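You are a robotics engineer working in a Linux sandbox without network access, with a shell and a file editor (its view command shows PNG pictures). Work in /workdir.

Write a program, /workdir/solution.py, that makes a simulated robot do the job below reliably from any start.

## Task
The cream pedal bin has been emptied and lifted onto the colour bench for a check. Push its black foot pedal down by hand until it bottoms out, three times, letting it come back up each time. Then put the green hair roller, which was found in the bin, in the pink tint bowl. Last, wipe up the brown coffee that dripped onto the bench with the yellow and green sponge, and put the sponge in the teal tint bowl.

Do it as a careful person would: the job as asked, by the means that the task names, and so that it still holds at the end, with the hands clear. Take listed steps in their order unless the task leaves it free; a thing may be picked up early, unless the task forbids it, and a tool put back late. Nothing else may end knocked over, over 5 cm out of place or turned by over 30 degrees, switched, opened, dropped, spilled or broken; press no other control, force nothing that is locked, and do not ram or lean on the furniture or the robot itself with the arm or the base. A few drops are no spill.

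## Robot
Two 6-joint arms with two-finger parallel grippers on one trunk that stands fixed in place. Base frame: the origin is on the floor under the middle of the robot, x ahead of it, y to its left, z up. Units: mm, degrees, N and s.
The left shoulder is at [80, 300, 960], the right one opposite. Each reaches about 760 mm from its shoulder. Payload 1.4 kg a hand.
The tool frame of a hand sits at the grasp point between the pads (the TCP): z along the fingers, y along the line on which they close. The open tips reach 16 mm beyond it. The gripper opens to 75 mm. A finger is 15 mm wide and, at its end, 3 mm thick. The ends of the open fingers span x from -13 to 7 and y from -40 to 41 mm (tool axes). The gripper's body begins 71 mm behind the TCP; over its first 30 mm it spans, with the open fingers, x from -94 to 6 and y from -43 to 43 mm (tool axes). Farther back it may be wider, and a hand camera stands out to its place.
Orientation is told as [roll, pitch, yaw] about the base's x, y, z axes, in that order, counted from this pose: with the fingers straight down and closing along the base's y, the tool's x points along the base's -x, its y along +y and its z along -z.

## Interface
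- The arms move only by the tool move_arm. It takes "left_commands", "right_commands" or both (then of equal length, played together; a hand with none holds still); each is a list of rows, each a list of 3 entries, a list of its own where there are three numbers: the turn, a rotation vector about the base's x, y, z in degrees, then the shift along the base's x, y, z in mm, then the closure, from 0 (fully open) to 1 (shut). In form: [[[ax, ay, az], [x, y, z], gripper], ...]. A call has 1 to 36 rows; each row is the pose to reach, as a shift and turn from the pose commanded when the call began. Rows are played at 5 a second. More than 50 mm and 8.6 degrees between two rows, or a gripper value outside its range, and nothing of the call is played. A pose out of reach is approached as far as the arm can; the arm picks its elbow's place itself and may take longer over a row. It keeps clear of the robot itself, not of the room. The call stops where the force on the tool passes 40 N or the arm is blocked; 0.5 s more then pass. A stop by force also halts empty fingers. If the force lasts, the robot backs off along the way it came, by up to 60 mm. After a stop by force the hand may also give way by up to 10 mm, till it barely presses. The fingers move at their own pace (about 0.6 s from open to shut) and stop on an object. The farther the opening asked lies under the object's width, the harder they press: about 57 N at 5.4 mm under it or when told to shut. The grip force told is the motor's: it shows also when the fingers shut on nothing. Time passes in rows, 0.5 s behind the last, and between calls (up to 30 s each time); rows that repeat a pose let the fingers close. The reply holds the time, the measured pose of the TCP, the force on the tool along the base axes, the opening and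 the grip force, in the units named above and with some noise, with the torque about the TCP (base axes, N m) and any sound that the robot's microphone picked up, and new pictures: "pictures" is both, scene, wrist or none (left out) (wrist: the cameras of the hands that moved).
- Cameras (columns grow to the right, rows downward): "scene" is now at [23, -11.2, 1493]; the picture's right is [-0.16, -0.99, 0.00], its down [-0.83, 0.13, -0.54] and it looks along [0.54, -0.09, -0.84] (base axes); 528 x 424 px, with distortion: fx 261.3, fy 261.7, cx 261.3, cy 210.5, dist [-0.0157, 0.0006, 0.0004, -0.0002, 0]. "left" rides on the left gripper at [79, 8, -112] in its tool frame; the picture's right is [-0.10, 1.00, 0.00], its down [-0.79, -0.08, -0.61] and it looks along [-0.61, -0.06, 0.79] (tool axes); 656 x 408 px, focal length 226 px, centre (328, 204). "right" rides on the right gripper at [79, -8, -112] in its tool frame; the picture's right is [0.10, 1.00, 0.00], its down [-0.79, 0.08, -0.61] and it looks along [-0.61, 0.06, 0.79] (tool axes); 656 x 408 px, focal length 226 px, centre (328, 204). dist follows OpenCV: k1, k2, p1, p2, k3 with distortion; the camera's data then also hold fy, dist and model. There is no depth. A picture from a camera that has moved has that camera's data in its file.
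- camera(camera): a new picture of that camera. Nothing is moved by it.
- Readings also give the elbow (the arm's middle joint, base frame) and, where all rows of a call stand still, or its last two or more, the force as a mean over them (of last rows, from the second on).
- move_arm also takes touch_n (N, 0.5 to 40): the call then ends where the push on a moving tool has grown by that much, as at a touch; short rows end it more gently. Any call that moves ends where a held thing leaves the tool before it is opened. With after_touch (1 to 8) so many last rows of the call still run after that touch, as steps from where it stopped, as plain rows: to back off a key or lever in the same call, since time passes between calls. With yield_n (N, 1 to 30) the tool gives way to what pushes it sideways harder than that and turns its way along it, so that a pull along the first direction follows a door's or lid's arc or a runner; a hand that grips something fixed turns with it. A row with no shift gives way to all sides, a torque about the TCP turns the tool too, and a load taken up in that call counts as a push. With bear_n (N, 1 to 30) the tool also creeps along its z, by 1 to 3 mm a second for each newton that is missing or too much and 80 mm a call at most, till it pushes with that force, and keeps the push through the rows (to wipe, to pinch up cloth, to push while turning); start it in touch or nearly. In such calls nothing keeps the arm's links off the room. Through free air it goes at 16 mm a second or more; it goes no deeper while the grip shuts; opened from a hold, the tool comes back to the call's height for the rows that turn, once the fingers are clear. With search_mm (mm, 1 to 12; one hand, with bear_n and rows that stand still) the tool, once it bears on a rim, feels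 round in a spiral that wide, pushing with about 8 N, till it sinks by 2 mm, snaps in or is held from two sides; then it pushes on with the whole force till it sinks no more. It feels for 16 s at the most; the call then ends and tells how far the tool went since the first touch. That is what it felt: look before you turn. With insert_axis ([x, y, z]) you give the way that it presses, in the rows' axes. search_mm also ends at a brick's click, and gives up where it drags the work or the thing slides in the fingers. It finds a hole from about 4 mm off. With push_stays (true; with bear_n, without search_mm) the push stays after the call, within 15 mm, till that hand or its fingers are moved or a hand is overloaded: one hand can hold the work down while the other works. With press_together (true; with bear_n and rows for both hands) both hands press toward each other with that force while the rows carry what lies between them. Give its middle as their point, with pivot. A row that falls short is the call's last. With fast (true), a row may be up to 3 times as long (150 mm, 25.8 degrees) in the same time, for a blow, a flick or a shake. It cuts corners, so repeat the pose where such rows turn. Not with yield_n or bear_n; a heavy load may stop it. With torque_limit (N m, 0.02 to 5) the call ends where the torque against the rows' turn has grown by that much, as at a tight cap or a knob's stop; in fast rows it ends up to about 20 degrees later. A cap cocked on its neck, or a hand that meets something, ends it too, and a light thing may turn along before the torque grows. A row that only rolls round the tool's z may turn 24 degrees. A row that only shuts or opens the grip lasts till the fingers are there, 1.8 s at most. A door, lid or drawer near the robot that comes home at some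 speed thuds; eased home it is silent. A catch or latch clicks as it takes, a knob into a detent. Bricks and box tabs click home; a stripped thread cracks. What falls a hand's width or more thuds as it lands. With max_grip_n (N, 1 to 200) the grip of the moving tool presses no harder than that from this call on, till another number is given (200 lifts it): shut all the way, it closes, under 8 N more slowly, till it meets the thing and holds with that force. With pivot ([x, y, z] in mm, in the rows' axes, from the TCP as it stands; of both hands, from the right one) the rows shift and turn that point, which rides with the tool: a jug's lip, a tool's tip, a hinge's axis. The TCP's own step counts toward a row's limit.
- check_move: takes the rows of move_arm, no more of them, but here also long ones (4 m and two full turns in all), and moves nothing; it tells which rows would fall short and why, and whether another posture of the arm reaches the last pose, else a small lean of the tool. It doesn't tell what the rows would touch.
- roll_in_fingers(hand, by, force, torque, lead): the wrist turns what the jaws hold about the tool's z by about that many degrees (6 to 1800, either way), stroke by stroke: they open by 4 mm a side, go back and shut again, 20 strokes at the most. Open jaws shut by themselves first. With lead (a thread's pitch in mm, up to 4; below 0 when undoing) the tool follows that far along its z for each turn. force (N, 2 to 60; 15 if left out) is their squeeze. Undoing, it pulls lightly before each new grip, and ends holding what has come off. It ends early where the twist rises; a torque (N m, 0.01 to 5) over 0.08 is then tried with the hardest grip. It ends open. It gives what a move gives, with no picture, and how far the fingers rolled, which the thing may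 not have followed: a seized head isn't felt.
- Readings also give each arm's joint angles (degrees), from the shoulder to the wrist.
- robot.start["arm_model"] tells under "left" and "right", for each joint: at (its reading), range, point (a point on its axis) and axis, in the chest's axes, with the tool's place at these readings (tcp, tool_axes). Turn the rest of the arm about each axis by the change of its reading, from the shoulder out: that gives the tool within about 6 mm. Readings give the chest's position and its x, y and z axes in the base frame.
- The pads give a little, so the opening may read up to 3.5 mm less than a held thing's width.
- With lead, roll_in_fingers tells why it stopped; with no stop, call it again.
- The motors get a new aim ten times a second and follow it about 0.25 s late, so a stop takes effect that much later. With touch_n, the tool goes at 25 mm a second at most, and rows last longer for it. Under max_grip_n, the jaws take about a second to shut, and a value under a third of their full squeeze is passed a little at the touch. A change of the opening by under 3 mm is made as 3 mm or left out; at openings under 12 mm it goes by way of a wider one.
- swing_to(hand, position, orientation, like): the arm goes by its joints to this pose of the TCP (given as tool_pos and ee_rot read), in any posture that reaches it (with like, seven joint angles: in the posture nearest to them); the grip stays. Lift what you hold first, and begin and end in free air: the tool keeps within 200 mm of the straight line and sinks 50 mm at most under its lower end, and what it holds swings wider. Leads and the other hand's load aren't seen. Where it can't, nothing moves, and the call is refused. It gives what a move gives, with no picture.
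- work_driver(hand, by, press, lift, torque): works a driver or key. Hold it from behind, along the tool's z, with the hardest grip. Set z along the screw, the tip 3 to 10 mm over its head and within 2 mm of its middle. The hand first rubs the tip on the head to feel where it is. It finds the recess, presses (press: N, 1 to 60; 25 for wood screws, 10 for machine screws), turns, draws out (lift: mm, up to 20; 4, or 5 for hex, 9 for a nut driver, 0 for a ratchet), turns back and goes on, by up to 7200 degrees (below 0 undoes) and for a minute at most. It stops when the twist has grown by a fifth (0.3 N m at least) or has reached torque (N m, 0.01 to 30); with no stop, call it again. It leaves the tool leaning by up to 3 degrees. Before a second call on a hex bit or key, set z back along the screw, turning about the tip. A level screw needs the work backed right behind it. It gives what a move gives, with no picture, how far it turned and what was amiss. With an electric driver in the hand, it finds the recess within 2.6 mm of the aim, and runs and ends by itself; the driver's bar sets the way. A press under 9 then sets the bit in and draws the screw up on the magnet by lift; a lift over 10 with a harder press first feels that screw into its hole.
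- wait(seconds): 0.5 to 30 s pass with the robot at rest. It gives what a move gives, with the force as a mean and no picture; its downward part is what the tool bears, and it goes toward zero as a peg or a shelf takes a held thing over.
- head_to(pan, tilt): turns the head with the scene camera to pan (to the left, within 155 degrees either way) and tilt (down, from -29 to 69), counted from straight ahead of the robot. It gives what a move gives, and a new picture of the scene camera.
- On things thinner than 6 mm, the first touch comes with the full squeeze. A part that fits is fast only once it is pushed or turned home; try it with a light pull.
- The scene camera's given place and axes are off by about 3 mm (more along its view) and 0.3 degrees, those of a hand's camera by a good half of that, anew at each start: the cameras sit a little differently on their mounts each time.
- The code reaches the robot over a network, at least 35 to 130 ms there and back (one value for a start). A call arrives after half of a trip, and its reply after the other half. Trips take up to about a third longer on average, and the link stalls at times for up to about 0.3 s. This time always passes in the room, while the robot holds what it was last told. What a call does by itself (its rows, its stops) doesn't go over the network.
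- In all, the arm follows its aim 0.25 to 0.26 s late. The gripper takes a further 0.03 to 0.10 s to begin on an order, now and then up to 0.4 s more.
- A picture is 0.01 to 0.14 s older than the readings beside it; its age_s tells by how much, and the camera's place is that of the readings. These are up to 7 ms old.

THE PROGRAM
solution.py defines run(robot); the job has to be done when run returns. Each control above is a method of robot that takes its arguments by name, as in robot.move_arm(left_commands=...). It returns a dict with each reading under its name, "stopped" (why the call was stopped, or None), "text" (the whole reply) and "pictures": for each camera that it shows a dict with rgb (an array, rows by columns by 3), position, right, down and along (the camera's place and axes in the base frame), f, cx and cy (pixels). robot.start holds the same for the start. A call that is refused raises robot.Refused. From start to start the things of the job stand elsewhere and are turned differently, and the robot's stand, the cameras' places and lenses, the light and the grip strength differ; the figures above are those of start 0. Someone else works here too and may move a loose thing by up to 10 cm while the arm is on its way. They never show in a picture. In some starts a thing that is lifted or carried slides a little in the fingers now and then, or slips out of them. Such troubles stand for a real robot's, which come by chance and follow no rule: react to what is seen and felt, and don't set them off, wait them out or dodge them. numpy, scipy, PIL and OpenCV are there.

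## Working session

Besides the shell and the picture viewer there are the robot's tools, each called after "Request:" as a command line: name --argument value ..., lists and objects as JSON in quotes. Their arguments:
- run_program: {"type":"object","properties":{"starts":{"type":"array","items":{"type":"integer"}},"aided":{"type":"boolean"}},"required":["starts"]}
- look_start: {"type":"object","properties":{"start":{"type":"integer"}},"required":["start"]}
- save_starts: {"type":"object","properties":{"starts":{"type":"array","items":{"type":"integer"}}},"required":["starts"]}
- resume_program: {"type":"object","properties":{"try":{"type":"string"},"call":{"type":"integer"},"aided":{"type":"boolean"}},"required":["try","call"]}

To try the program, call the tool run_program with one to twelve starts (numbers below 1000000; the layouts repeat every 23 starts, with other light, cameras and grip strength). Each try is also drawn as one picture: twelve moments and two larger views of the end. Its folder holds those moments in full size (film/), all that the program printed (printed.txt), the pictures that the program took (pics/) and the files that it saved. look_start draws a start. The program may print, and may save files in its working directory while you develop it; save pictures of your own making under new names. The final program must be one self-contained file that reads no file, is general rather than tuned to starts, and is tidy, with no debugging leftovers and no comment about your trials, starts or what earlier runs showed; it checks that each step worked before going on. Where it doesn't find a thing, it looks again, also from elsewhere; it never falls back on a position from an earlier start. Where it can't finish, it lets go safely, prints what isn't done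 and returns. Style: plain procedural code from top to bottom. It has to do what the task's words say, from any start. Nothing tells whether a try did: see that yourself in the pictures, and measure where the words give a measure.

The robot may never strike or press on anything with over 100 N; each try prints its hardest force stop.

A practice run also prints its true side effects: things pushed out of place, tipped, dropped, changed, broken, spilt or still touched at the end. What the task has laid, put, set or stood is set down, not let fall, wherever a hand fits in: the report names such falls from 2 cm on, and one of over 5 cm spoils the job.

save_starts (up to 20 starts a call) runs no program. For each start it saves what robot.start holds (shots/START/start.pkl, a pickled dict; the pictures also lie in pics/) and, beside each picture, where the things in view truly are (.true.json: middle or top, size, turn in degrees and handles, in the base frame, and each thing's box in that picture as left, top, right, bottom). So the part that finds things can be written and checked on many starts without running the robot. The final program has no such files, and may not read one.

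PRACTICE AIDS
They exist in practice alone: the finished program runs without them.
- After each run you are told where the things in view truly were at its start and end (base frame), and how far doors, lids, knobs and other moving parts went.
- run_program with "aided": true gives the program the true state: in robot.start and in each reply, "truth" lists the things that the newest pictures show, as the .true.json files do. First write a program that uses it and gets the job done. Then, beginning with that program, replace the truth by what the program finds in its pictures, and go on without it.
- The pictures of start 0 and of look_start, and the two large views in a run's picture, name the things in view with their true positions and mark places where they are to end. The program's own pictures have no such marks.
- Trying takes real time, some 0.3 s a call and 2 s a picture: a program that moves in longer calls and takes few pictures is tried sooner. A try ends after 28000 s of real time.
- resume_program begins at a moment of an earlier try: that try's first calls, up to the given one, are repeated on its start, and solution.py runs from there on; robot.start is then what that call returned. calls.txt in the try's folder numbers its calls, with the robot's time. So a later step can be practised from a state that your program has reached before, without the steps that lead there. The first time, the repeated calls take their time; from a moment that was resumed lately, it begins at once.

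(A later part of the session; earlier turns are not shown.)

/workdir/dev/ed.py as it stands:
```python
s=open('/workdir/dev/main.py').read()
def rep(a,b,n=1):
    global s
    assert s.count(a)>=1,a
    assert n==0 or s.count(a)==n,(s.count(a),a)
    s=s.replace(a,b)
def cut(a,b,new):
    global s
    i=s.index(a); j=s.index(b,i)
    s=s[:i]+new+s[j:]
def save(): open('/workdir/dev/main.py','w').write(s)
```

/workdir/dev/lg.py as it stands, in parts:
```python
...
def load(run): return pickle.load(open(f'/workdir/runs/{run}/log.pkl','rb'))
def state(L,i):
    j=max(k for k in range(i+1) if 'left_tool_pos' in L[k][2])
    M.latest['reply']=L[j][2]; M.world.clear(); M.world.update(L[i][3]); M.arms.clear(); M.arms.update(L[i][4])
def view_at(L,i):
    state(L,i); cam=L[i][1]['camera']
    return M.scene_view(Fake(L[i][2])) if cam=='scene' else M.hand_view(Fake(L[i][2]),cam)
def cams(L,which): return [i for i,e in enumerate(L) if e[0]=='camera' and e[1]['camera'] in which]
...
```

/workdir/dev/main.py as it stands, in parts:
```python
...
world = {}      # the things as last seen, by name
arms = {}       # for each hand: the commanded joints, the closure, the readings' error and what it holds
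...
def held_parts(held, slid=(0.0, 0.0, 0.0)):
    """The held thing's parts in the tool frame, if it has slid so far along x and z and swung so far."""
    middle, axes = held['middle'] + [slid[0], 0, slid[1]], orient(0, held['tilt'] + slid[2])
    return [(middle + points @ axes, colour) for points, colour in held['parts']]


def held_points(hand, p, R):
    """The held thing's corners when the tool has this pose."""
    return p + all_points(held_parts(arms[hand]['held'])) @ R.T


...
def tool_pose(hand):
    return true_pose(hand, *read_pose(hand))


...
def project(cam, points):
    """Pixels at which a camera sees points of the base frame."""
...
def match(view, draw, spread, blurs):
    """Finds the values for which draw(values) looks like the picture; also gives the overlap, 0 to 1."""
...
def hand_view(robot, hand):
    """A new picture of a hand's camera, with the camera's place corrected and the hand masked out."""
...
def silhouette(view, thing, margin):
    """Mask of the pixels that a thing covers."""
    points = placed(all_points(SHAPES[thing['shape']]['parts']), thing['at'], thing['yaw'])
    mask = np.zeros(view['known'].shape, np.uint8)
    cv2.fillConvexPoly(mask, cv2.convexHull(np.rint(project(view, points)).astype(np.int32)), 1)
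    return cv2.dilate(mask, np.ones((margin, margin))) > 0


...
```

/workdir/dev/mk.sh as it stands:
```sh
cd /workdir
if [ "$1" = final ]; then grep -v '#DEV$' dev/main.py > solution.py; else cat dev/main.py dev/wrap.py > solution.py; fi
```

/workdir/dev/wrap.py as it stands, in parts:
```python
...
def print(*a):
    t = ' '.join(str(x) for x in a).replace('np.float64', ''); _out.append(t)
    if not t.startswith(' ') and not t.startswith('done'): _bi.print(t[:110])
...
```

```bash
cd /workdir && sed -n 420,800p dev/main.py
```

```text
    bench = colours[on_top if on_top.sum() > 30 else colours.min(1) >= np.median(colours.min(1))]
    white = np.maximum(np.median(bench[bench.min(1) >= np.median(bench.min(1))], 0), 1)
    rgb = cv2.GaussianBlur((cam['rgb'] / white).astype(np.float32), (0, 0), 0.7)
    hue, sat, val = cv2.split(cv2.cvtColor(rgb, cv2.COLOR_RGB2HSV))
    chroma = sat * val
    hues = lambda low, high: (hue > low) & (hue < high)
    view = dict(cam, tone=rgb, known=np.ones(hue.shape, bool))
    view['green'] = hues(76, 164) & (val < 0.8) & ((chroma > 0.07) | (sat > 0.2) & (chroma > 0.025))
    view['yellow'] = hues(38, 76) & (chroma > 0.16) & (sat > 0.24)
    view['teal'] = hues(164, 200) & ((chroma > 0.2) | (sat > 0.5) & (chroma > 0.07))
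    view['pink'] = hues(310, 355) & (chroma > 0.17)
    dark = (val < 0.45) & (chroma < 0.12) & ~view['teal']
    for blob in blobs(cv2.morphologyEx(view['green'].astype(np.uint8), cv2.MORPH_OPEN, np.ones((3, 3)))):
        outline = cv2.convexHull(blob.astype(np.int32))
        if len(blob) > 0.55 * cv2.contourArea(outline):
            view['green'] |= dark & (cv2.fillConvexPoly(np.zeros(dark.shape, np.uint8), outline, 1) > 0)
    view['dark'] = dark & ~view['green']
    view['brown'] = hues(8, 46) & (sat > 0.3) & (chroma > 0.14) & (val < 0.85)
    view['bare'] = (val > 0.55) & (sat < 0.16)
    return view


def paint(cam, parts, pixels, soft, colours):
    """How much of each colour the convex parts, the farthest first, put on the pixels."""
    image = np.zeros((len(pixels), len(colours)), np.float32)
    for points, colour in sorted(parts, key=lambda part: -np.linalg.norm(part[0].mean(0) - cam['position'])):
        u = project(cam, points)
        hull = u[cv2.convexHull(u.astype(np.float32), returnPoints=False)[:, 0]]
        edge = np.roll(hull, -1, 0) - hull
        normal = edge[:, ::-1] * [1, -1] / (np.linalg.norm(edge, axis=1, keepdims=True) + 1e-9)
        depth = (normal.astype(np.float32) @ pixels.T - (normal * hull).sum(1, keepdims=True).astype(np.float32)).max(0)
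        cover = np.clip(0.5 - depth / (2 * soft), 0, 1)[:, None]
        image += cover * (np.array([c == colour for c in colours], np.float32) - image)
    return image


def match(view, draw, spread, blurs):
    """Finds the values for which draw(values) looks like the picture; also gives the overlap, 0 to 1."""
    x = np.zeros(len(spread))
    colours = sorted({c for _, c in draw(x) if c})
    seen = np.dstack([view[c] for c in colours]).astype(np.float32)
    others = np.any([view[c] for c in ('green', 'yellow', 'teal', 'pink') if c not in colours], 0)
    known = view['known'] & ~(cv2.dilate(others.astype(np.uint8), np.ones((3, 3))).astype(bool) & ~seen.any(2))
    for blur in blurs:
        u = project(view, np.vstack([p for p, c in draw(x * spread) if c]))
        low = np.clip(u.min(0) - 3 * blur - 3, 0, seen.shape[1::-1]).astype(int)
        high = np.clip(u.max(0) + 3 * blur + 4, 0, seen.shape[1::-1]).astype(int)
        if (high - low).min() < 6:
            return x * spread, 0.0
        stride = int(max(1, blur // 2, np.sqrt(np.prod(high - low) / 5000)))
        window = np.s_[low[1]:high[1]:stride, low[0]:high[0]:stride]
        pixels = np.dstack(np.mgrid[window][::-1]).reshape(-1, 2).astype(np.float32)
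        target, weight = cv2.blur(seen, (stride | 1, stride | 1)).reshape(seen.shape)[window], known[window][..., None]
        model = lambda v: paint(view, draw(v * spread), pixels, stride, colours).reshape(target.shape)
        gain = 8 * stride / np.sqrt((high - low).sum())
        misfit = lambda v: np.r_[gain * cv2.GaussianBlur((model(v) - target) * weight, (0, 0), blur / stride).ravel(), v]
        slope = lambda v: (np.array([misfit(v + 0.02 * e) for e in np.eye(len(v))]) - misfit(v)).T / 0.02
        x = least_squares(misfit, x, slope, max_nfev=14, xtol=1e-3, ftol=1e-3).x
    drawn = model(x)
    near = weight * cv2.dilate((drawn.max(2) > 0.5).astype(np.uint8), np.ones((7, 7)))[..., None]
    return x * spread, float((np.minimum(drawn, target) * near).sum() / ((np.maximum(drawn, target) * near).sum() + 5))


def fit(view, thing, leeway, yaw_leeway, blurs):
    """The thing's best place in a picture, and the overlap there."""
    draw = lambda x: [(placed(points, thing['at'] + x[:2], thing['yaw'] + x[2]), colour)
                      for points, colour in SHAPES[thing['shape']]['parts']]
    x, overlap = match(view, draw, np.array([leeway, leeway, yaw_leeway], float), blurs)
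    return dict(thing, at=thing['at'] + x[:2], yaw=thing['yaw'] + x[2]), overlap


def blobs(mask):
    """Pixel lists of the connected parts of a mask."""
    count, labels, stats, _ = cv2.connectedComponentsWithStats(mask.astype(np.uint8))
    return [np.argwhere(labels == k)[:, ::-1] for k in range(1, count) if stats[k, 4] >= 12]


def on_bench(point):
    return 300 < point[0] < 900 and abs(point[1]) < 700


def find(view, name):
    """Looks for the roller, the sponge or a bowl anywhere in a picture."""
    shapes = [shape for shape in SHAPES if shape.startswith(name)]
    mask = np.any([view[colour] for _, colour in SHAPES[name]['parts']], 0) & view['known']
    best, best_overlap = None, 0.68
    for blob in blobs(cv2.morphologyEx(mask.astype(np.uint8), cv2.MORPH_CLOSE, np.ones((3, 3)))):
        at = back_project(view, blob.mean(0), BENCH + SHAPES[name]['solids'][0][4] / 2)[0]
        outline = project(view, placed(all_points(SHAPES[name]['parts']), at, 0))
        if not on_bench(at) or not 0.3 < len(blob) / cv2.contourArea(cv2.convexHull(outline.astype(np.float32))) < 2.5:
            continue
        for shape in shapes:
            guesses = [dict(shape=shape, at=at[:2], yaw=yaw) for yaw in SHAPES[shape]['yaws']]
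            guess = max((fit(view, guess, 20, 10, [2]) for guess in guesses), key=lambda found: found[1])[0]
            thing, overlap = fit(view, guess, 20, 20, [1])
            overlap -= 0.02 * (shape != name)
            if overlap > best_overlap:
                best, best_overlap = thing, overlap
    return best


def find_bin(view):
    """Finds the bin by its black pedal, base ring and lid rim against the light wall and bench."""
    dark = cv2.GaussianBlur(view['dark'].astype(np.float32), (0, 0), 1.5)
    arc = lambda radius, z: [BIN_MIDDLE - radius * level(a) + z * UP for a in (-60, -45, -30, 30, 45, 60)]
    marks = [(arc(125, 11), 1.0), (arc(126, BIN_HEIGHT - 3), 1.0), (arc(122, 60) + arc(122, 290), -1.0),
             (arc(160, 0), -1.0), ([[x, y, PEDAL_TOP] for x in (-12, 12) for y in (-28, 0, 28)], 1.0)]
    places = level_grid(np.arange(370., 750, 6), np.arange(-400., 400, 6), 0).reshape(-1, 1, 3)
    yaws = range(-45, 46, 15)
    scores = np.array([sum(sign * sample(view, dark, places + placed(np.array(points), (0, 0), yaw)).mean(1)
                           for points, sign in marks) for yaw in yaws])
    turn, place = np.unravel_index(scores.argmax(), scores.shape)
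    thing, overlap = fit(view, dict(shape='bin', at=places[place, 0, :2], yaw=yaws[turn]), 10, 10, [2, 1])
    return thing if scores.max() > 1.2 and overlap > 0.55 else None


def find_coffee(view):
    """Bench points of the brown patch that lies on bare bench."""
    grid = level_grid(np.arange(330., 760, 3), np.arange(-600., 600, 3), BENCH)
    brown, bare = sample(view, view['brown'], grid), sample(view, view['bare'], grid)
    best, best_score = None, 0.5
    for blob in blobs(brown):
        patch = np.zeros(brown.shape, np.uint8)
        patch[blob[:, 1], blob[:, 0]] = 1
        around = cv2.dilate(patch, np.ones((15, 15))) > cv2.dilate(patch, np.ones((7, 7)))
        size = 3 * np.ptp(blob, axis=0)
        score = bare[around].mean()
        if 25 < size.min() and size.max() < 140 and blob[:, 1].max() < len(grid) - 1 and score > best_score:
            best, best_score = grid[blob[:, 1], blob[:, 0]], score
    return best


def scene_view(robot):
    """A new picture of the scene camera, with the arms masked out."""
    view = read_picture(robot.camera(camera='scene')['pictures']['scene'])
    mask = np.zeros(view['known'].shape, np.uint8)
    for hand in SIDE:
        middles, radii = arm_balls(hand, joints_now(hand), opening_now(hand))
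        depths = (middles - view['position']) @ view['along']
        for pixel, radius, depth in zip(project(view, middles), radii, depths):
            if depth > 100:
                cv2.circle(mask, tuple(int(k) for k in pixel), int((radius + 8) * view['f'] / depth), 1, -1)
    view['known'] = mask == 0
    return view


def hand_view(robot, hand):
    """A new picture of a hand's camera, with the camera's place corrected and the hand masked out."""
    cam, turn = robot.camera(camera=hand)['pictures'][hand], arms[hand]['turn']
    p, R = tool_pose(hand)
    view = read_picture(dict(cam, position=p + turn @ (cam['position'] - read_pose(hand)[0]),
                             **{axis: turn @ cam[axis] for axis in ('right', 'down', 'along')}))
    finger = np.array([[x, opening_now(hand) / 2 + y, z]
                       for z, back, thick in ((FINGER_TIP, -8, 3), (-52, -82, 25), (-72, -88, 25))
                       for x in (back, 7) for y in (0, thick)])
    body = np.array(list(product((-94, 6), (-52, 52), (-58, -105))))
    mask = np.zeros(view['known'].shape, np.uint8)
    for part in (finger, finger * [1, -1, 1], body):
        cv2.fillConvexPoly(mask, cv2.convexHull(project(view, p + part @ R.T).astype(np.int32)), 1)
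    black = (view['dark'] & (view['tone'].max(2) < 0.29)).astype(np.uint8)      # without the shadows seen close up
    return dict(view, known=cv2.dilate(mask, np.ones((11, 11))) == 0,
                dark=cv2.morphologyEx(black, cv2.MORPH_CLOSE, np.ones((5, 5))) > 0)


def survey(robot, needed):
    """With both arms out of the way, finds the things anew; turns the head till the needed ones are seen."""
    for hand in SIDE:
        park(robot, hand)
    seen = {}
    for pan, tilt in ((0, 50), (-22, 56), (22, 56), (0, 66)):
        if latest['head'] != (pan, tilt):
            latest['reply'], latest['head'] = robot.head_to(pan=pan, tilt=tilt), (pan, tilt)
        view = latest['survey'] = scene_view(robot)
        if latest['coffee'] is None:
            latest['coffee'] = find_coffee(view)
        for name in ('bin', 'pink bowl', 'teal bowl', 'sponge', 'roller'):
            thing = seen.get(name) or (find_bin(view) if name == 'bin' else find(view, name))
            if thing:
                seen[name] = thing
            if thing and name == 'sponge':
                view = dict(view, green=view['green'] & ~silhouette(view, thing, 3))
        if all(name in seen or name == 'coffee' and latest['coffee'] is not None for name in needed):
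            break
    world.update(seen)
    for name in ('sponge', 'roller'):
        if name not in seen:
            world.pop(name, None)
    missing = [name for name in needed if name not in seen and (name != 'coffee' or latest['coffee'] is None)]
    if missing:
        print('not found:', ', '.join(missing))
    return not missing


def silhouette(view, thing, margin):
    """Mask of the pixels that a thing covers."""
    points = placed(all_points(SHAPES[thing['shape']]['parts']), thing['at'], thing['yaw'])
    mask = np.zeros(view['known'].shape, np.uint8)
    cv2.fillConvexPoly(mask, cv2.convexHull(np.rint(project(view, points)).astype(np.int32)), 1)
    return cv2.dilate(mask, np.ones((margin, margin))) > 0


def sight(robot, hand, name, first=True):
    """Learns the error of the hand's readings from a thing in its camera. False if the thing is not where it was."""
    view, thing, arm, p = hand_view(robot, hand), world[name], arms[hand], tool_pose(hand)[0]
    turned = lambda x: Rot.from_rotvec(x[3:6], degrees=True).as_matrix()
    draw = lambda x: [(p + (placed(points, thing['at'], thing['yaw'] + x[6]) - p - x[:3]) @ turned(x), colour)
                      for points, colour in SHAPES[thing['shape']]['parts']]
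    lean = {'roller': 1.0, 'sponge': 3.0}.get(name, 2.0)       # a small thing tells little about the hand's lean
    spread = [8, 8, 8] + [lean] * 3 if first else [5, 5, 2.5] + [lean / 4] * 3
    x, overlap = match(view, draw, np.array(spread + [0.1 if name == 'sponge' else 3.0]), [12, 5, 1.5])
    shift, turn = arm['shift'] + x[:3], turned(x) @ arm['turn']
    print(f'   sight {name} overlap {overlap:.2f} shift {shift.round(1)} turn {Rot.from_matrix(turn).as_rotvec(degrees=True).round(1)} dyaw {x[6]:.1f}') #DEV
    if (overlap < (0.65 if name == 'bin' else 0.78) or np.linalg.norm(shift) > 36
            or np.degrees(Rot.from_matrix(turn).magnitude()) > 11):
        print(f'the {name} is not where it was')
        return False
    arm.update(shift=shift, turn=turn)
    return True


def home_in(robot, hand, name, p, R, within):
    """Moves and looks in turn till the hand is truly at a pose near the thing."""
    for _ in range(3):
        if not (reach(robot, hand, p, R, 10.0, within - 1) and sight(robot, hand, name, first=False)):
            return False
        if miss_size(tool_pose(hand)[0] - p, R) < within:
            break
    return True


# ---------------------------------------------------------------- the pedal

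def plan_press():
    """The hand, the tool pose on the pedal's top and its tilt that keep best clear of the other things."""
    bin_, obstacles = world['bin'], solids()
    best = None
    for hand, aside, swing, tilt, roll in product(SIDE, (0, -14, 14), (0, -15, 15, -30, 30), (30, 35, 40, 45),
                                                  (0, -30, 30, -60, 60, -85, 85)):
        cost = 0.2 * tilt + 0.1 * abs(aside) + 0.05 * abs(swing) + 0.02 * abs(roll)
        if best and 22 - cost <= best[0]:
            continue
        tip = placed(np.array([4, aside, PEDAL_TOP]), bin_['at'], bin_['yaw'])
        R = orient(bearing(hand, tip) + swing, tilt, roll=roll)
        p = tip - FINGER_TIP * R[:, 2]
        poses = [joints_for(hand, p + dz * UP, R) for dz in (-PEDAL_STROKE - 4, 0, 40)]
        if min(spare_reach(q) for q in poses) < 20:
            continue
        low = obstacles.copy()
        low[low[:, 7] == PEDAL_TOP, 7] = 0
        gap = min(clearance(hand, q, 0, low, free_tips=True) for q in poses)
        if best is None or min(gap, 22) - cost > best[0]:
            best = min(gap, 22) - cost, gap, hand, p, R
            dev = aside, swing, tilt, roll #DEV
    print('   press plan', best[1], best[2], dev) #DEV
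    return best[2:] if best and best[1] > 0 else None


def lid_is_open(robot):
    """Whether the bin's dark inside shows."""
    view = scene_view(robot)
    mouth = rings((20, BIN_HEIGHT), (50, BIN_HEIGHT), (80, BIN_HEIGHT)) + BIN_MIDDLE
    return sample(view, view['dark'], placed(mouth, world['bin']['at'], world['bin']['yaw'])).mean() > 0.5


def push_to_bottom(robot, hand, p, R, first_force):
    """Pushes down harder and harder till the pedal goes no farther. Gives the force that moved it, or None."""
    def push(height, force):
        q = joints_within_reach(hand, np.r_[p[:2], height], R)
        return move(robot, hand, [q + arms[hand]['trim'] + give(hand, q, -force * UP)], 10.0, rest=1)

    if not push(p[2], 5.0):
        return None
    top = height = tool_pose(hand)[0][2]
    needed, clicked = None, False
    for force in np.arange(first_force, 40, 3.0):
        went_on = push(height, force)
        clicked = clicked or 'click' in latest['heard']
        before, height = height, tool_pose(hand)[0][2]
        print(f'   push {force} travel {top - height:.1f} {(tool_pose(hand)[0] - p).round()} {latest["reply"][hand + "_ft_force"]} {latest["heard"]}', [t['now'] for t in latest['reply'].get('truth') or [] if t['name'] == 'pedal']) #DEV
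        if not went_on:
            return (needed or force) if clicked else None
        if needed and (before - height < 5 or force > needed + 5):
            break
        if needed is None and (clicked or top - height > PEDAL_STROKE + 8):
            needed = force
    return needed if clicked or lid_is_open(robot) else None


def let_pedal_up(robot, hand, p, R):
    """Takes the load off, lifts the fingers slowly and waits till the lid is down again."""
    move(robot, hand, [joints_within_reach(hand, np.r_[p[:2], tool_pose(hand)[0][2]], R)], 14.0)
    reach(robot, hand, p - 16 * UP, R, 2.0)
    reach(robot, hand, p + 8 * UP, R, 0.8)
    reach(robot, hand, p + 25 * UP, R, 8.0)
    for _ in range(4):
        if not lid_is_open(robot):
            return True
        latest['reply'] = robot.wait(seconds=1.5)
    return False


def press_pedal(robot):
    presses, force = 0, 8.0
    for _ in range(4):
        plan = survey(robot, ['bin']) and plan_press()
        if not plan:
            continue
        hand, p, R = plan
        aloof = np.r_[(p - 45 * level(world['bin']['yaw']))[:2], HOVER]
        if not (travel(robot, hand, aloof, R, FULL_OPENING) and sight(robot, hand, 'bin')):
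            continue
        move(robot, hand, [arms[hand]['aim']], rest=3, opening=0.0, max_grip_n=20)
        if not home_in(robot, hand, 'bin', p + 25 * UP, R, 7.0):
            continue
        while presses < 3:
            reach(robot, hand, p + 14 * UP, R, 8.0, within=5.0)
            needed = push_to_bottom(robot, hand, p, R, force)
            came_up = let_pedal_up(robot, hand, p, R)
            presses += needed is not None
            if needed is None or not came_up:
                break
            force = max(8.0, needed - 6)
        reach(robot, hand, aloof, R, 15.0)
        if presses == 3:
            return came_up or not lid_is_open(robot)
    return False


# ---------------------------------------------------------------- taking and setting down

def way_out(R):
    """The step along the pads' faces that raises the tool by 1 mm."""
    way = UP - R[2, 1] * R[:, 1]
    return way / way[2]


def plan_grip(name, hands, tilts, best_tilt):
    """A grip across the thing's width that is in reach and keeps clear of the other things."""
    thing, obstacles = world[name], solids(but=[name])
    shape = SHAPES[thing['shape']]
    upright = len(shape['yaws']) == 1
    slides = (0, -8, 8, -16, 16) if name == 'sponge' else (0,)
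    best = None
    for hand in hands:
        headings = bearing(hand, thing['at']) + np.arange(-75, 76, 15) if upright else thing['yaw'] + np.array([0, 180])
        for heading, tilt, lean, slide in product(headings, tilts, (0,) if upright else (0, -5, 5, -10, 10), slides):
            swing = abs((heading - bearing(hand, thing['at']) + 180) % 360 - 180)
            cost = 0.3 * abs(tilt - best_tilt) + 0.4 * abs(lean) + 0.35 * abs(slide) + 0.03 * swing
            if best and 18 - cost <= best['score']:
                continue
            R = orient(heading, tilt, lean)
            p = (np.r_[thing['at'], BENCH + shape['grip_height'] - 4] + slide * level(heading)
                 + (4 + 0.3 * abs(lean)) * way_out(R))
            poses = [joints_for(hand, at, R) for at in (p, p + 30 * way_out(R), np.r_[p[:2], HOVER])]
            spare = min(spare_reach(q) for q in poses)
            if spare < 8:
                continue
            gap = min(clearance(hand, q, FULL_OPENING, obstacles) for q in poses)
            score = min(gap, 18) - cost - 0.2 * max(0, 30 - spare)
            if best is None or score > best['score']:
                best = dict(score=score, gap=gap, hand=hand, p=p, R=R, heading=heading, tilt=tilt)
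                best['dev'] = lean, slide #DEV
    print('   grip plan', best and {k: v for k, v in best.items() if k != 'R'}) #DEV
    return best


def holding(hand):
    """Whether the fingers still press on what they took."""
    held = arms[hand]['held']
    if held and latest['reply'][hand + '_grasp_force'] < 3.0:
        print(f"the {held['name']} is not in the fingers")
        arms[hand]['held'] = None
    return arms[hand]['held'] is not None


def sits_well(robot, hand):
    """Looks at how the held thing sits in the fingers and notes a slide. False if it hangs askew."""
    view, held = hand_view(robot, hand), arms[hand]['held']
    p, R = tool_pose(hand)
    draw = lambda slid: [(p + points @ R.T, colour) for points, colour in held_parts(held, slid)]
    slid, overlap = match(view, draw, np.array([2.0, 2.0, 2.0]), [10, 3])
```

```bash
cd /workdir && sed -n 800,1200p dev/main.py; cat dev/wrap.py
```

```text
    slid, overlap = match(view, draw, np.array([2.0, 2.0, 2.0]), [10, 3])
    print(f"   sits {overlap:.2f} slid {slid.round(1)} middle {held['middle'].round(1)} tilt {held['tilt']:.0f} grip {opening_now(hand)} {latest['reply'][hand + '_grasp_force']}") #DEV
    if (overlap < 0.6 or held['name'] == 'sponge' and abs(slid[2]) > 12) and latest['regrips'] < 3:
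        print(f"the {held['name']} hangs askew")
        latest['regrips'] += 1
        return False
    held['middle'] = held['middle'] + [slid[0], 0, slid[1]]
    return True


def carrying_pose(hand, middle, heading, extra_tilt=0.0):
    """The tool pose that brings the middle of the held thing to a point, level or with its far end raised."""
    R = orient(heading, arms[hand]['held']['tilt'] + extra_tilt)
    return middle - R @ arms[hand]['held']['middle'], R


def let_go(robot, hand, opening=FULL_OPENING):
    """Opens the fingers where they are and lifts them away."""
    arms[hand]['held'] = None
    move(robot, hand, [arms[hand]['aim']], rest=4, opening=opening)
    rise(robot, hand, tool_pose(hand)[0][2] + 30, 6.0)
    rise(robot, hand, HOVER + 10)


def take(robot, name, grip):
    """Goes down on the thing, correcting by the hand's camera, grips it and lifts it."""
    hand, p, R, thing = grip['hand'], grip['p'], grip['R'], world[name]
    shape = SHAPES[thing['shape']]
    above = p + (BENCH + shape['height'] + 24 - p[2]) * way_out(R)
    if not (travel(robot, hand, np.r_[(p - 25 * level(grip['heading']))[:2], HOVER], R, FULL_OPENING)
            and sight(robot, hand, name) and home_in(robot, hand, name, above, R, 5.5)):
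        return False
    for within in (None, 3.5, 2.5):
        if not (reach(robot, hand, p, R, 6.0, within) and sight(robot, hand, name, first=False)):
            return False
        miss = tool_pose(hand)[0] - p
        print('   miss', (miss @ orient(grip['heading'], 0) * [-1, 1, -1]).round(1)) #DEV
        if abs(miss @ R[:, 1]) > 6 + (60 - shape['width']) / 4:
            return False
        if np.linalg.norm(miss) < 5 and miss[2] < 2.5:
            break
    if np.linalg.norm(miss) > 11 or miss[2] > 6:
        return False
    middle = np.r_[thing['at'], BENCH + shape['height'] / 2]
    turn = Rot.from_euler('z', -grip['heading'], degrees=True).as_matrix()
    parts = [((placed(points, thing['at'], thing['yaw']) - middle) @ turn.T, colour)
             for points, colour in shape['parts']]
    move(robot, hand, [arms[hand]['aim']], rest=8, opening=shape['pinch'], max_grip_n=shape['squeeze'])
    arms[hand]['held'] = dict(name=name, shape=shape, parts=parts, tilt=grip['tilt'],
                              middle=(middle - p - miss) @ R * [1, 0, 1])
    del world[name]
    if holding(hand):
        rise(robot, hand, p[2] + BOWL_HEIGHT + 18)
    if not holding(hand):
        let_go(robot, hand)
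    elif not sits_well(robot, hand):
        set_on_bench(robot, hand)
    return holding(hand)


def set_on_bench(robot, hand):
    """Sets the held thing down on a bare spot from which it is easy to take again."""
    held, view, obstacles = arms[hand]['held'], latest['survey'], solids()
    taker, half = CARRIER[held['name']], held['shape']['height'] / 2
    best = None
    for spot in level_grid(np.arange(380., 620, 15), np.arange(-400., 460, 20), BENCH).reshape(-1, 3):
        bare = sample(view, view['bare'], placed(rings((30, 0), (60, 0), (80, 0)), spot, 0)).mean()
        for swing in (0, -30, 30, -60, 60) if bare > 0.75 else ():
            heading = bearing(taker, spot) + swing
            p, R = carrying_pose(hand, spot + half * UP, heading)
            poses = joints_for(hand, p, R), joints_for(hand, p + 75 * UP, R), joints_for(taker, p, orient(heading, 40))
            if min(spare_reach(q) for q in poses) < 20:
                continue
            score = (min(clearance(hand, poses[0], FULL_OPENING, obstacles), 35) + 150 * bare
                     - 0.1 * abs(swing) - 0.04 * np.linalg.norm(p - tool_pose(hand)[0]))
            if best is None or score > best[0]:
                best = score, p, R
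    if best:
        _, p, R = best
        rise(robot, hand, p[2] + BOWL_HEIGHT + 18)
        travel(robot, hand, p + (BOWL_HEIGHT + 18) * UP, R)
    if holding(hand):
        p, R = tool_pose(hand)
        p[2] = max(p[2] + BENCH - held_points(hand, p, R)[:, 2].min(), BENCH + 20)
        if reach(robot, hand, p + 14 * UP, R, 10.0, 6.0):
            reach(robot, hand, p - 2 * UP, R, 4.0)
    let_go(robot, hand)


def fetch(robot, name, tilts, best_tilt):
    """Takes the thing with the hand that is to carry it; one that lies awkwardly is only moved to a better spot."""
    grip = plan_grip(name, [CARRIER[name]], tilts, best_tilt)
    if grip is None or grip['gap'] < 5:
        other = plan_grip(name, SIDE, range(10, 46, 5), 30)
        if other and (grip is None or other['gap'] > grip['gap'] + 3):
            if take(robot, name, other):
                set_on_bench(robot, other['hand'])
            return False
    return grip is not None and take(robot, name, grip)


def bowl_pose(hand, name, heading, short, above_rim=None):
    """The least tilted tool pose in reach at which the held thing rests in the bowl, or is that far above its rim."""
    middle = np.r_[world[name]['at'], BENCH]
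    for extra_tilt in range(0, 41, 2):
        p, R = carrying_pose(hand, middle - short * level(heading), heading, extra_tilt)
        points = held_points(hand, p, R) - middle
        floor = np.interp(np.hypot(*points.T[:2]), *BOWL_INSIDE) if above_rim is None else BOWL_HEIGHT + above_rim
        camera = p + R @ BODY_BALLS[-1, :3] - middle
        p = p + max((floor - points[:, 2]).max(), BODY_BALLS[-1, 3] + 10 - camera[2]) * UP
        if spare_reach(joints_for(hand, p, R)) > 8:
            return p, R, extra_tilt
    return None


def plan_bowl(hand, name):
    """The heading, and how far short of the bowl's middle, that suit best to set the held thing in."""
    obstacles, rim = solids(but=[name]), placed(rings((BOWL_RADIUS, BOWL_HEIGHT)), world[name]['at'], 0)
    best = None
    for swing, short in product((0, -10, 10, -20, 20, -35, 35), (-4, 0, 4, 8, 14, 22)):
        heading = bearing(hand, world[name]['at']) + swing
        poses = [bowl_pose(hand, name, heading, short, above_rim) for above_rim in (None, 24)]
        if None in poses:
            continue
        p, R, extra_tilt = poses[0]
        gap = min(min(clearance(hand, joints_for(hand, *pose[:2]), FULL_OPENING, obstacles) for pose in poses),
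                  np.linalg.norm(rim - p - R @ BODY_BALLS[-1, :3], axis=1).min() - 26)
        score = min(gap, 15) - 0.5 * (p[2] - BENCH) - 0.1 * extra_tilt - 0.06 * abs(swing) - 0.5 * abs(short)
        if best is None or score > best[0]:
            best = score, heading, short
            dev = swing, short, extra_tilt, poses[1][2], round(gap), p.round() #DEV
    print('   bowl plan', best and dev) #DEV
    return best and best[1:]


def find_again(robot, hand, name):
    """Carries the held thing out of the way and looks for a bowl that has been moved."""
    x, y = world[name]['at']
    spot = np.array([max(x - 150, 480), y + 180 * SIDE[hand], BENCH + 110])
    travel(robot, hand, *carrying_pose(hand, spot, bearing(hand, spot)))
    world[name] = find(scene_view(robot), name) or world[name]


def put_in_bowl(robot, hand, name):
    """Carries the held thing over the bowl, centres it by the hand's camera, lowers it and lets go."""
    for _ in range(3):
        plan = holding(hand) and sits_well(robot, hand) and plan_bowl(hand, name)
        if not plan:
            break
        p, R, _ = bowl_pose(hand, name, *plan, above_rim=24)
        if not (travel(robot, hand, p - 50 * level(plan[0]) + 6 * UP, R) and holding(hand)):
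            continue
        if not sight(robot, hand, name):
            find_again(robot, hand, name)
            continue
        plan = plan_bowl(hand, name)
        if not plan:
            break
        over, low = bowl_pose(hand, name, *plan, above_rim=24)[:2], bowl_pose(hand, name, *plan)[:2]
        if not (home_in(robot, hand, name, *over, 9.0) and holding(hand)):
            continue
        if reach(robot, hand, low[0] + 20 * UP, low[1], 7.0, 6.0) and reach(robot, hand, *low, 4.0) and holding(hand):
            let_go(robot, hand, min(arms[hand]['held']['shape']['width'] + 20, 70))
    if holding(hand):
        set_on_bench(robot, hand)


def lies_in(name, bowl_name):
    """Whether the last survey shows the thing inside the bowl's rim."""
    view = latest['survey']
    rim = project(view, placed(rings((BOWL_RADIUS + 2, BOWL_HEIGHT)), world[bowl_name]['at'], 0))
    inside = np.zeros(view['known'].shape, np.uint8)
    cv2.fillConvexPoly(inside, np.rint(rim).astype(np.int32), 1)
    mask = np.any([view[colour] for _, colour in SHAPES[name]['parts']], 0)
    pixel_area = (((world[bowl_name]['at'][0] - view['position'][0]) ** 2 + 600 ** 2) / view['f'] ** 2)
    for blob in blobs(mask):
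        share = inside[blob[:, 1], blob[:, 0]]
        if share.sum(): print('   lies_in', name, share.mean(), share.sum() * pixel_area) #DEV
        if share.mean() > 0.8 and share.sum() * pixel_area > (2000 if name == 'sponge' else 300):
            return True
    return False


# ---------------------------------------------------------------- the roller

def roller_to_bowl(robot):
    for _ in range(7):
        if survey(robot, ['pink bowl']) and lies_in('roller', 'pink bowl'):
            return True
        if ('roller' in world or survey(robot, ['roller'])) and 'pink bowl' in world:
            if fetch(robot, 'roller', range(15, 56, 5), 30):
                put_in_bowl(robot, CARRIER['roller'], 'pink bowl')
    return survey(robot, ['pink bowl']) and lies_in('roller', 'pink bowl')


# ---------------------------------------------------------------- the coffee

def coffee_left(robot, hand, coffee):
    """Moves the sponge aside and gives the bench points around the patch that still look brown."""
    middle = coffee.mean(0)
    radius = np.linalg.norm(coffee - middle, axis=1).max() + 20
    grid = level_grid(*(np.arange(k - radius - 20, k + radius + 20, 3) for k in middle[:2]), BENCH)
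    distance = np.linalg.norm(grid - middle, axis=2)
    for aside in (radius + 70, radius + 120):
        spot = middle + [-20, aside, 60]
        travel(robot, hand, *carrying_pose(hand, spot, bearing(hand, spot)))
        if not holding(hand):
            return coffee
        view = scene_view(robot)
        visible = sample(view, view['known'], grid)
        if visible[distance < radius - 15].all():
            break
    tone = sample(view, view['tone'], grid)
    bench = visible & (sample(view, view['bare'] | view['brown'], grid) | (distance < radius - 15))
    brownness = np.where(bench, 1 - tone[..., 2] / (tone[..., 0] + 0.01), 0)
    brownness = np.where(bench, brownness - np.median(brownness[bench & (distance > radius - 10)]), 0)
    brownness = cv2.GaussianBlur(brownness, (0, 0), 1.5)
    print('   brownness', brownness[distance < radius].max().round(3), visible[distance < radius].mean()) #DEV
    return grid[(brownness > 0.035) & (distance < radius)]


def wipe(robot, hand, coffee):
    """Presses the sponge on the bench and strokes it to and fro over the points, lane by lane."""
    obstacles, half = solids(), arms[hand]['held']['shape']['height'] / 2
    best = None
    for swing in (0, -15, 15, -30, 30, -45, 45, -60, 60):
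        heading = bearing(hand, coffee.mean(0)) + swing
        ahead, aside = level(heading), level(heading + 90)
        near, far = (coffee @ ahead).min(), (coffee @ ahead).max()
        spread = max((far - near) / 2 - 24, 8)
        lanes = (near + far) / 2 + np.array([0, 0, -1, -1, 1, 1]) * spread
        ends = (coffee @ aside).max() + 14, (coffee @ aside).min() - 14
        corners = [lane * ahead + ends[(k + end) % 2] * aside + (BENCH + half) * UP
                   for k, lane in enumerate(lanes) for end in (0, 1)]
        poses = [carrying_pose(hand, corner, heading) for corner in corners]
        qs = [joints_for(hand, p, R) for p, R in poses]
        gap = min(clearance(hand, q, opening_now(hand), obstacles) for q in qs)
        score = min(gap, 30) - 0.1 * abs(swing) - max(0, 20 - min(spare_reach(q) for q in qs))
        if best is None or score > best[0]:
            best = score, [p for p, _ in poses], poses[0][1]
            dev = swing, round(gap), (far - near).round(), np.ptp(ends).round() #DEV
    print('   wipe plan', dev) #DEV
    _, points, R = best
    if not (travel(robot, hand, points[0] + 45 * UP, R) and reach(robot, hand, points[0] + 8 * UP, R, 10.0)):
        return
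    q = joints_within_reach(hand, points[0], R)
    if not (move(robot, hand, [q + give(hand, q, -4.0 * UP)], 6.0, rest=1) and holding(hand)):
        return
    height = tool_pose(hand)[0][2]
    print('   wipe height', height - points[0][2]) #DEV
    goals = []
    for start, end in zip(points, points[1:]):
        way = end - start
        if np.linalg.norm(way) > 1:
            force = WIPE_FORCE * (0.5 * way / np.linalg.norm(way) - UP)
            for point in np.linspace(start, end, 3):
                q = joints_within_reach(hand, np.r_[point[:2], height], R)
                goals.append(q + give(hand, q, force))
    if move(robot, hand, goals, 14.0):
        reach(robot, hand, np.r_[points[-1][:2], height + 45], R)


def wipe_and_put_away(robot):
    """Whether the bench is clean, and whether the sponge lies in the teal bowl."""
    survey(robot, ['coffee', 'teal bowl', 'sponge'])
    hand, coffee = CARRIER['sponge'], latest['coffee']
    left, rounds, put_away = coffee, 0, False
    for _ in range(7):
        if ('sponge' in world or survey(robot, ['sponge'])) and fetch(robot, 'sponge', (30, 35, 40, 45), 40):
            while left is not None and len(left) and rounds < 6 and holding(hand):
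                rounds += 1
                wipe(robot, hand, left)
                if holding(hand) and rounds > 1:
                    left = coffee_left(robot, hand, coffee)
            if holding(hand) and 'teal bowl' in world:
                put_in_bowl(robot, hand, 'teal bowl')
            elif holding(hand):
                set_on_bench(robot, hand)
        put_away = survey(robot, ['teal bowl']) and lies_in('sponge', 'teal bowl')
        if put_away:
            break
    return left is not None and not len(left), put_away


# ---------------------------------------------------------------- the job

def run(robot):
    for table in (world, arms, latest):
        table.clear()
    latest.update(reply=robot.start, head=None, coffee=None, regrips=0)
    for hand in SIDE:
        arms[hand] = dict(shift=np.zeros(3), turn=np.eye(3), trim=np.zeros(6), closure=0.0, held=None, parked=False)
        arms[hand]['aim'] = joints_now(hand)
    done = dict.fromkeys(['press the pedal three times', 'put the roller in the pink bowl',
                          'wipe up the coffee', 'put the sponge in the teal bowl'], False)
    try:
        done['press the pedal three times'] = press_pedal(robot)
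        done['put the roller in the pink bowl'] = roller_to_bowl(robot)
        done['wipe up the coffee'], done['put the sponge in the teal bowl'] = wipe_and_put_away(robot)
    except robot.Refused as refusal:
        print('a call was refused:', refusal)
    for hand in SIDE:
        if holding(hand):
            set_on_bench(robot, hand)
        park(robot, hand)
    for step, finished in done.items():
        print('done:' if finished else 'NOT DONE:', step)


import pickle as _pk, time as _tm, builtins as _bi
_run = run
_out = []
def print(*a):
    t = ' '.join(str(x) for x in a).replace('np.float64', ''); _out.append(t)
    if not t.startswith(' ') and not t.startswith('done'): _bi.print(t[:110])
class _Spy:
    def __init__(s, r): s.r = r; s.start = r.start; s.Refused = r.Refused; s.log = [('start', {}, r.start, {}, {})]; s.truth = {}
    def __getattr__(s, n):
        def f(**k):
            r = getattr(s.r, n)(**k)
            s.log.append((n, k, r, {a: dict(b) for a, b in world.items()}, _pk.loads(_pk.dumps(arms))))
            for t in r.get('truth') or []:
                if t['name'] in ('sponge', 'hair roller', 'tint bowl'):
                    key = t['name'] if t['name'] != 'tint bowl' else 'pink' if t['centre'][1] < -50 else 'teal' if t['centre'][1] < 360 and abs(t['yaw'] + 90) > 1 else None
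                    c = ([int(v) for v in t['centre']], t.get('tilt'))
                    if key and s.truth.get(key) != c: print('      T', len(s.log) - 1, r.get('time'), key, *c)
                    s.truth[key] = c
            if 'heard' in r['text'] and n != 'camera': print('      call', len(s.log) - 1, r.get('time'), [l for l in r['text'].splitlines() if l.startswith('heard')])
            return r
        return f
def run(robot):
    s = _Spy(robot); t = _tm.process_time(); _out.clear()
    try: _run(s)
    finally:
        _pk.dump(s.log, open('log.pkl', 'wb')); print(' cpu', round(_tm.process_time() - t)); open('dev.txt', 'w').write('\n'.join(_out) + '\n')
```

```bash
cd /workdir && python - <<'EOF'
import sys; sys.path.insert(0,'dev')
from ed import *
rep("""    view, thing, arm, p = hand_view(robot, hand), world[name], arms[hand], tool_pose(hand)[0]
""","""    view, thing, arm, p = hand_view(robot, hand), world[name], arms[hand], tool_pose(hand)[0]
    if name == 'sponge' and not first:
        view['known'] &= ~(silhouette(view, thing, 3) & greyed(view))
""")
rep("""def sight(robot, hand, name, first=True):""","""def greyed(view):
    \"\"\"Mask of the dim pixels without colour, as which the sponge's green face shows at a grazing angle.\"\"\"
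    return ~(view['green'] | view['yellow']) & (view['tone'].max(2) < 0.6)


def sight(robot, hand, name, first=True):""")
rep("[0.1 if name == 'sponge' else 3.0]","[{'sponge': 0.1, 'bin': 1.0}.get(name, 3.0)]")
save()
EOF
cat dev/lg.py dev/sg.py; ls runs | tail -30
```

```text
import pickle,sys,numpy as np,cv2
sys.path.insert(0,'/workdir/dev')
import main as M
from main import *
from lay import layout
np.set_printoptions(precision=1,suppress=True,linewidth=200)
class Fake:
    def __init__(s,r): s.r=r
    def camera(s,camera): return s.r
def load(run): return pickle.load(open(f'/workdir/runs/{run}/log.pkl','rb'))
def state(L,i):
    j=max(k for k in range(i+1) if 'left_tool_pos' in L[k][2])
    M.latest['reply']=L[j][2]; M.world.clear(); M.world.update(L[i][3]); M.arms.clear(); M.arms.update(L[i][4])
def view_at(L,i):
    state(L,i); cam=L[i][1]['camera']
    return M.scene_view(Fake(L[i][2])) if cam=='scene' else M.hand_view(Fake(L[i][2]),cam)
def cams(L,which): return [i for i,e in enumerate(L) if e[0]=='camera' and e[1]['camera'] in which]
def parts_of(thing,view=None,x=None):
    d=[(placed(p,thing['at'],thing['yaw']),c) for p,c in M.SHAPES[thing['shape']]['parts']]
    if x is None or not len(x): return d
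    t=view['tcp']; T=Rot.from_rotvec(x[3:6],degrees=True).as_matrix()
    return [(t+(p-t-x[:3])@T,c) for p,c in d]
def show(view,parts,K=1,label=None,tint=True):
    im=view['rgb'][:,:,::-1].copy()
    im[~view['known']]=(im[~view['known']]*.6+[60,0,0]).astype(np.uint8)
    for c,col in (('green',(0,255,0)),('yellow',(0,255,255)),('teal',(255,255,0)),('pink',(255,0,255)),('dark',(255,160,80)),('black',(255,160,80))):
        if tint and any(k==c for _,k in parts): m=view[c]&view['known']; im[m]=(im[m]*.65+np.array(col)*.35).astype(np.uint8)
    im=cv2.resize(im,None,fx=K,fy=K,interpolation=cv2.INTER_CUBIC)
    for P,c in parts:
        h=cv2.convexHull((((project(view,P)+.5)*K-.5).clip(-5000,5000)*8).astype(np.int32))
        cv2.polylines(im,[h],True,(0,0,255),1,cv2.LINE_AA,3)
    if label: cv2.putText(im,str(label),(3,18),0,.6,(0,255,255),2)
    return im
def sheet(ims,cols,name='z'):
    ims=list(ims)
    while len(ims)%cols: ims.append(ims[0]*0)
    cv2.imwrite(f'/workdir/dev/{name}.png',np.vstack([np.hstack(ims[i:i+cols]) for i in range(0,len(ims),cols)]))
import sys,json; sys.path.insert(0,'/workdir/dev')
from lg import *
def sight_im(L,i,name,first=False,tint=True):
    state(L,i); h=L[i][1]['camera']; out=[]; M.print=lambda *a:out.append(a[0])
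    keep={}
    om=M.match
    def spy(view,draw,spread,blurs):
        x,ov=om(view,draw,spread,blurs); keep.update(view=view,d0=draw(x*0),d1=draw(x),x=x,ov=ov); return x,ov
    M.match=spy; M.arms[h]=dict(M.arms[h]); M.sight(Fake(L[i][2]),h,name,first); M.match=om
    im=show(keep['view'],keep['d1'],1,f"{i} {keep['ov']:.2f} {keep['x'].round().astype(int)}",tint)
    for P,c in keep['d0']:
        cv2.polylines(im,[cv2.convexHull(project(keep['view'],P).clip(-5000,5000).astype(np.int32))],True,(255,0,0),1,cv2.LINE_AA)
    return im
003_start0
004_start0
005_start0
006_start2
007_start0
007_start2
008_start0
008_start17
008_start19
008_start2
009_start10
009_start14
009_start17
009_start19
009_start20
009_start5
010_start10
010_start20
010_start24
010_start26
011_start29
011_start30
011_start32
011_start34
011_start35
011_start36
```

```bash
cd /workdir && export OMP_NUM_THREADS=1 && cat > dev/tsit.py <<'EOF'
import sys; sys.path.insert(0,'/workdir/dev')
from lg import *
for run in sys.argv[1:]:
    L=load(run)
    for i in cams(L,('left',)):
        state(L,i)
        held=M.arms['left']['held']
        if not held or held['name']!='sponge': continue
        view=view_at(L,i); p,R=M.tool_pose('left')
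        draw=lambda slid:[(p+pts@R.T,c) for pts,c in M.held_parts(held,slid)]
        a=M.match(view,draw,np.array([2.,2,2]),[10,3])
        mask=np.zeros(view['known'].shape,np.uint8)
        cv2.fillConvexPoly(mask,cv2.convexHull(np.rint(project(view,M.held_points('left',p,R))).astype(np.int32)),1)
        v2=dict(view,known=view['known']&~((mask>0)&M.greyed(view)))
        b=M.match(v2,draw,np.array([2.,2,2]),[10,3])
        print(run,i,a[0],round(a[1],2),'|',b[0],round(b[1],2))
EOF
python dev/tsit.py 011_start29 011_start30 011_start32 011_start35 011_start36 010_start10 010_start26
```

```text
011_start29 91 [ 1.8  5.9 -7.2] 0.85 | [ 1.6  5.2 -7.8] 0.85
011_start29 106 [-0.5  1.2 -7.1] 0.84 | [-0.5  1.  -7.3] 0.84
011_start29 108 [ 1.5 -0.8 -6. ] 0.85 | [ 1.5 -0.9 -6.2] 0.86
011_start29 110 [ 1.7  0.1 -4.9] 0.85 | [ 1.8 -0.2 -5. ] 0.86
011_start30 110 [ 1.1  1.3 -5.7] 0.84 | [ 1.2  1.2 -5.6] 0.84
011_start30 125 [ 0.1  0.5 -5.3] 0.84 | [ 0.2  0.4 -5.3] 0.84
011_start30 127 [ 1.9 -0.7 -3.6] 0.85 | [ 2.  -0.7 -3.5] 0.86
011_start30 129 [ 0.1 -0.6 -5.5] 0.84 | [ 0.1 -0.7 -5.5] 0.84
011_start32 98 [ 3.2  4.  -2.4] 0.69 | [ 3.2  3.9 -2.3] 0.7
011_start32 113 [ 0.6  2.4 -0.3] 0.69 | [ 0.4  1.8 -0.9] 0.7
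011_start32 115 [ 2.1 -1.7  0.4] 0.72 | [ 2.1 -2.   0.2] 0.73
011_start32 117 [ 1.5 -2.4 -0.1] 0.72 | [ 1.8 -3.   0. ] 0.73
011_start35 103 [ 0.9 -2.3 -1.2] 0.83 | [ 0.9 -2.4 -1.3] 0.83
011_start35 118 [-0.3  0.7 -1.2] 0.83 | [-0.4  0.3 -1.6] 0.83
011_start35 120 [ 1.3 -2.1 -1.5] 0.84 | [ 1.7 -2.9 -1.5] 0.85
011_start35 122 [ 2.6 -0.2  0.9] 0.84 | [ 2.6 -1.2  0.3] 0.85
011_start36 96 [ 4.5  1.9 -7.3] 0.85 | [ 4.5  1.7 -7.3] 0.86
011_start36 118 [-0.7  0.8 -6.3] 0.85 | [-0.4  0.2 -6.2] 0.85
011_start36 120 [ 1.8 -0.9 -5.7] 0.86 | [ 2.  -1.3 -5.6] 0.87
011_start36 122 [ 1.6 -0.7 -5.5] 0.85 | [ 1.6 -1.  -5.6] 0.86
010_start10 111 [ 0.9 -1.8 -2.7] 0.85 | [ 1.2 -2.4 -2.7] 0.85
010_start10 126 [ 2.5 -0.4  1.1] 0.85 | [ 1.9 -2.2 -0.8] 0.85
010_start10 128 [-0.2 -0.9  0.8] 0.83 | [ 0.2 -1.6  0.5] 0.86
010_start10 130 [ 0.6 -1.9  0.2] 0.86 | [ 1.1 -2.7  0.1] 0.88
010_start10 133 [-1.3 -1.4 -0.6] 0.85 | [-0.7 -1.8 -0.4] 0.86
010_start26 90 [ 1.8  4.4 -1.9] 0.73 | [ 1.9  4.  -2. ] 0.74
010_start26 106 [1.4 2.3 2.6] 0.71 | [1.3 1.5 2. ] 0.72
010_start26 108 [0.4 1.6 3.1] 0.71 | [ 1.9 -1.4  2.8] 0.76
010_start26 110 [ 1.8 -1.5  1.6] 0.74 | [ 2.4 -2.9  1.7] 0.76
```

```bash
cd /workdir && sh dev/mk.sh && python -c "import solution"
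```

```text
(no output)
```

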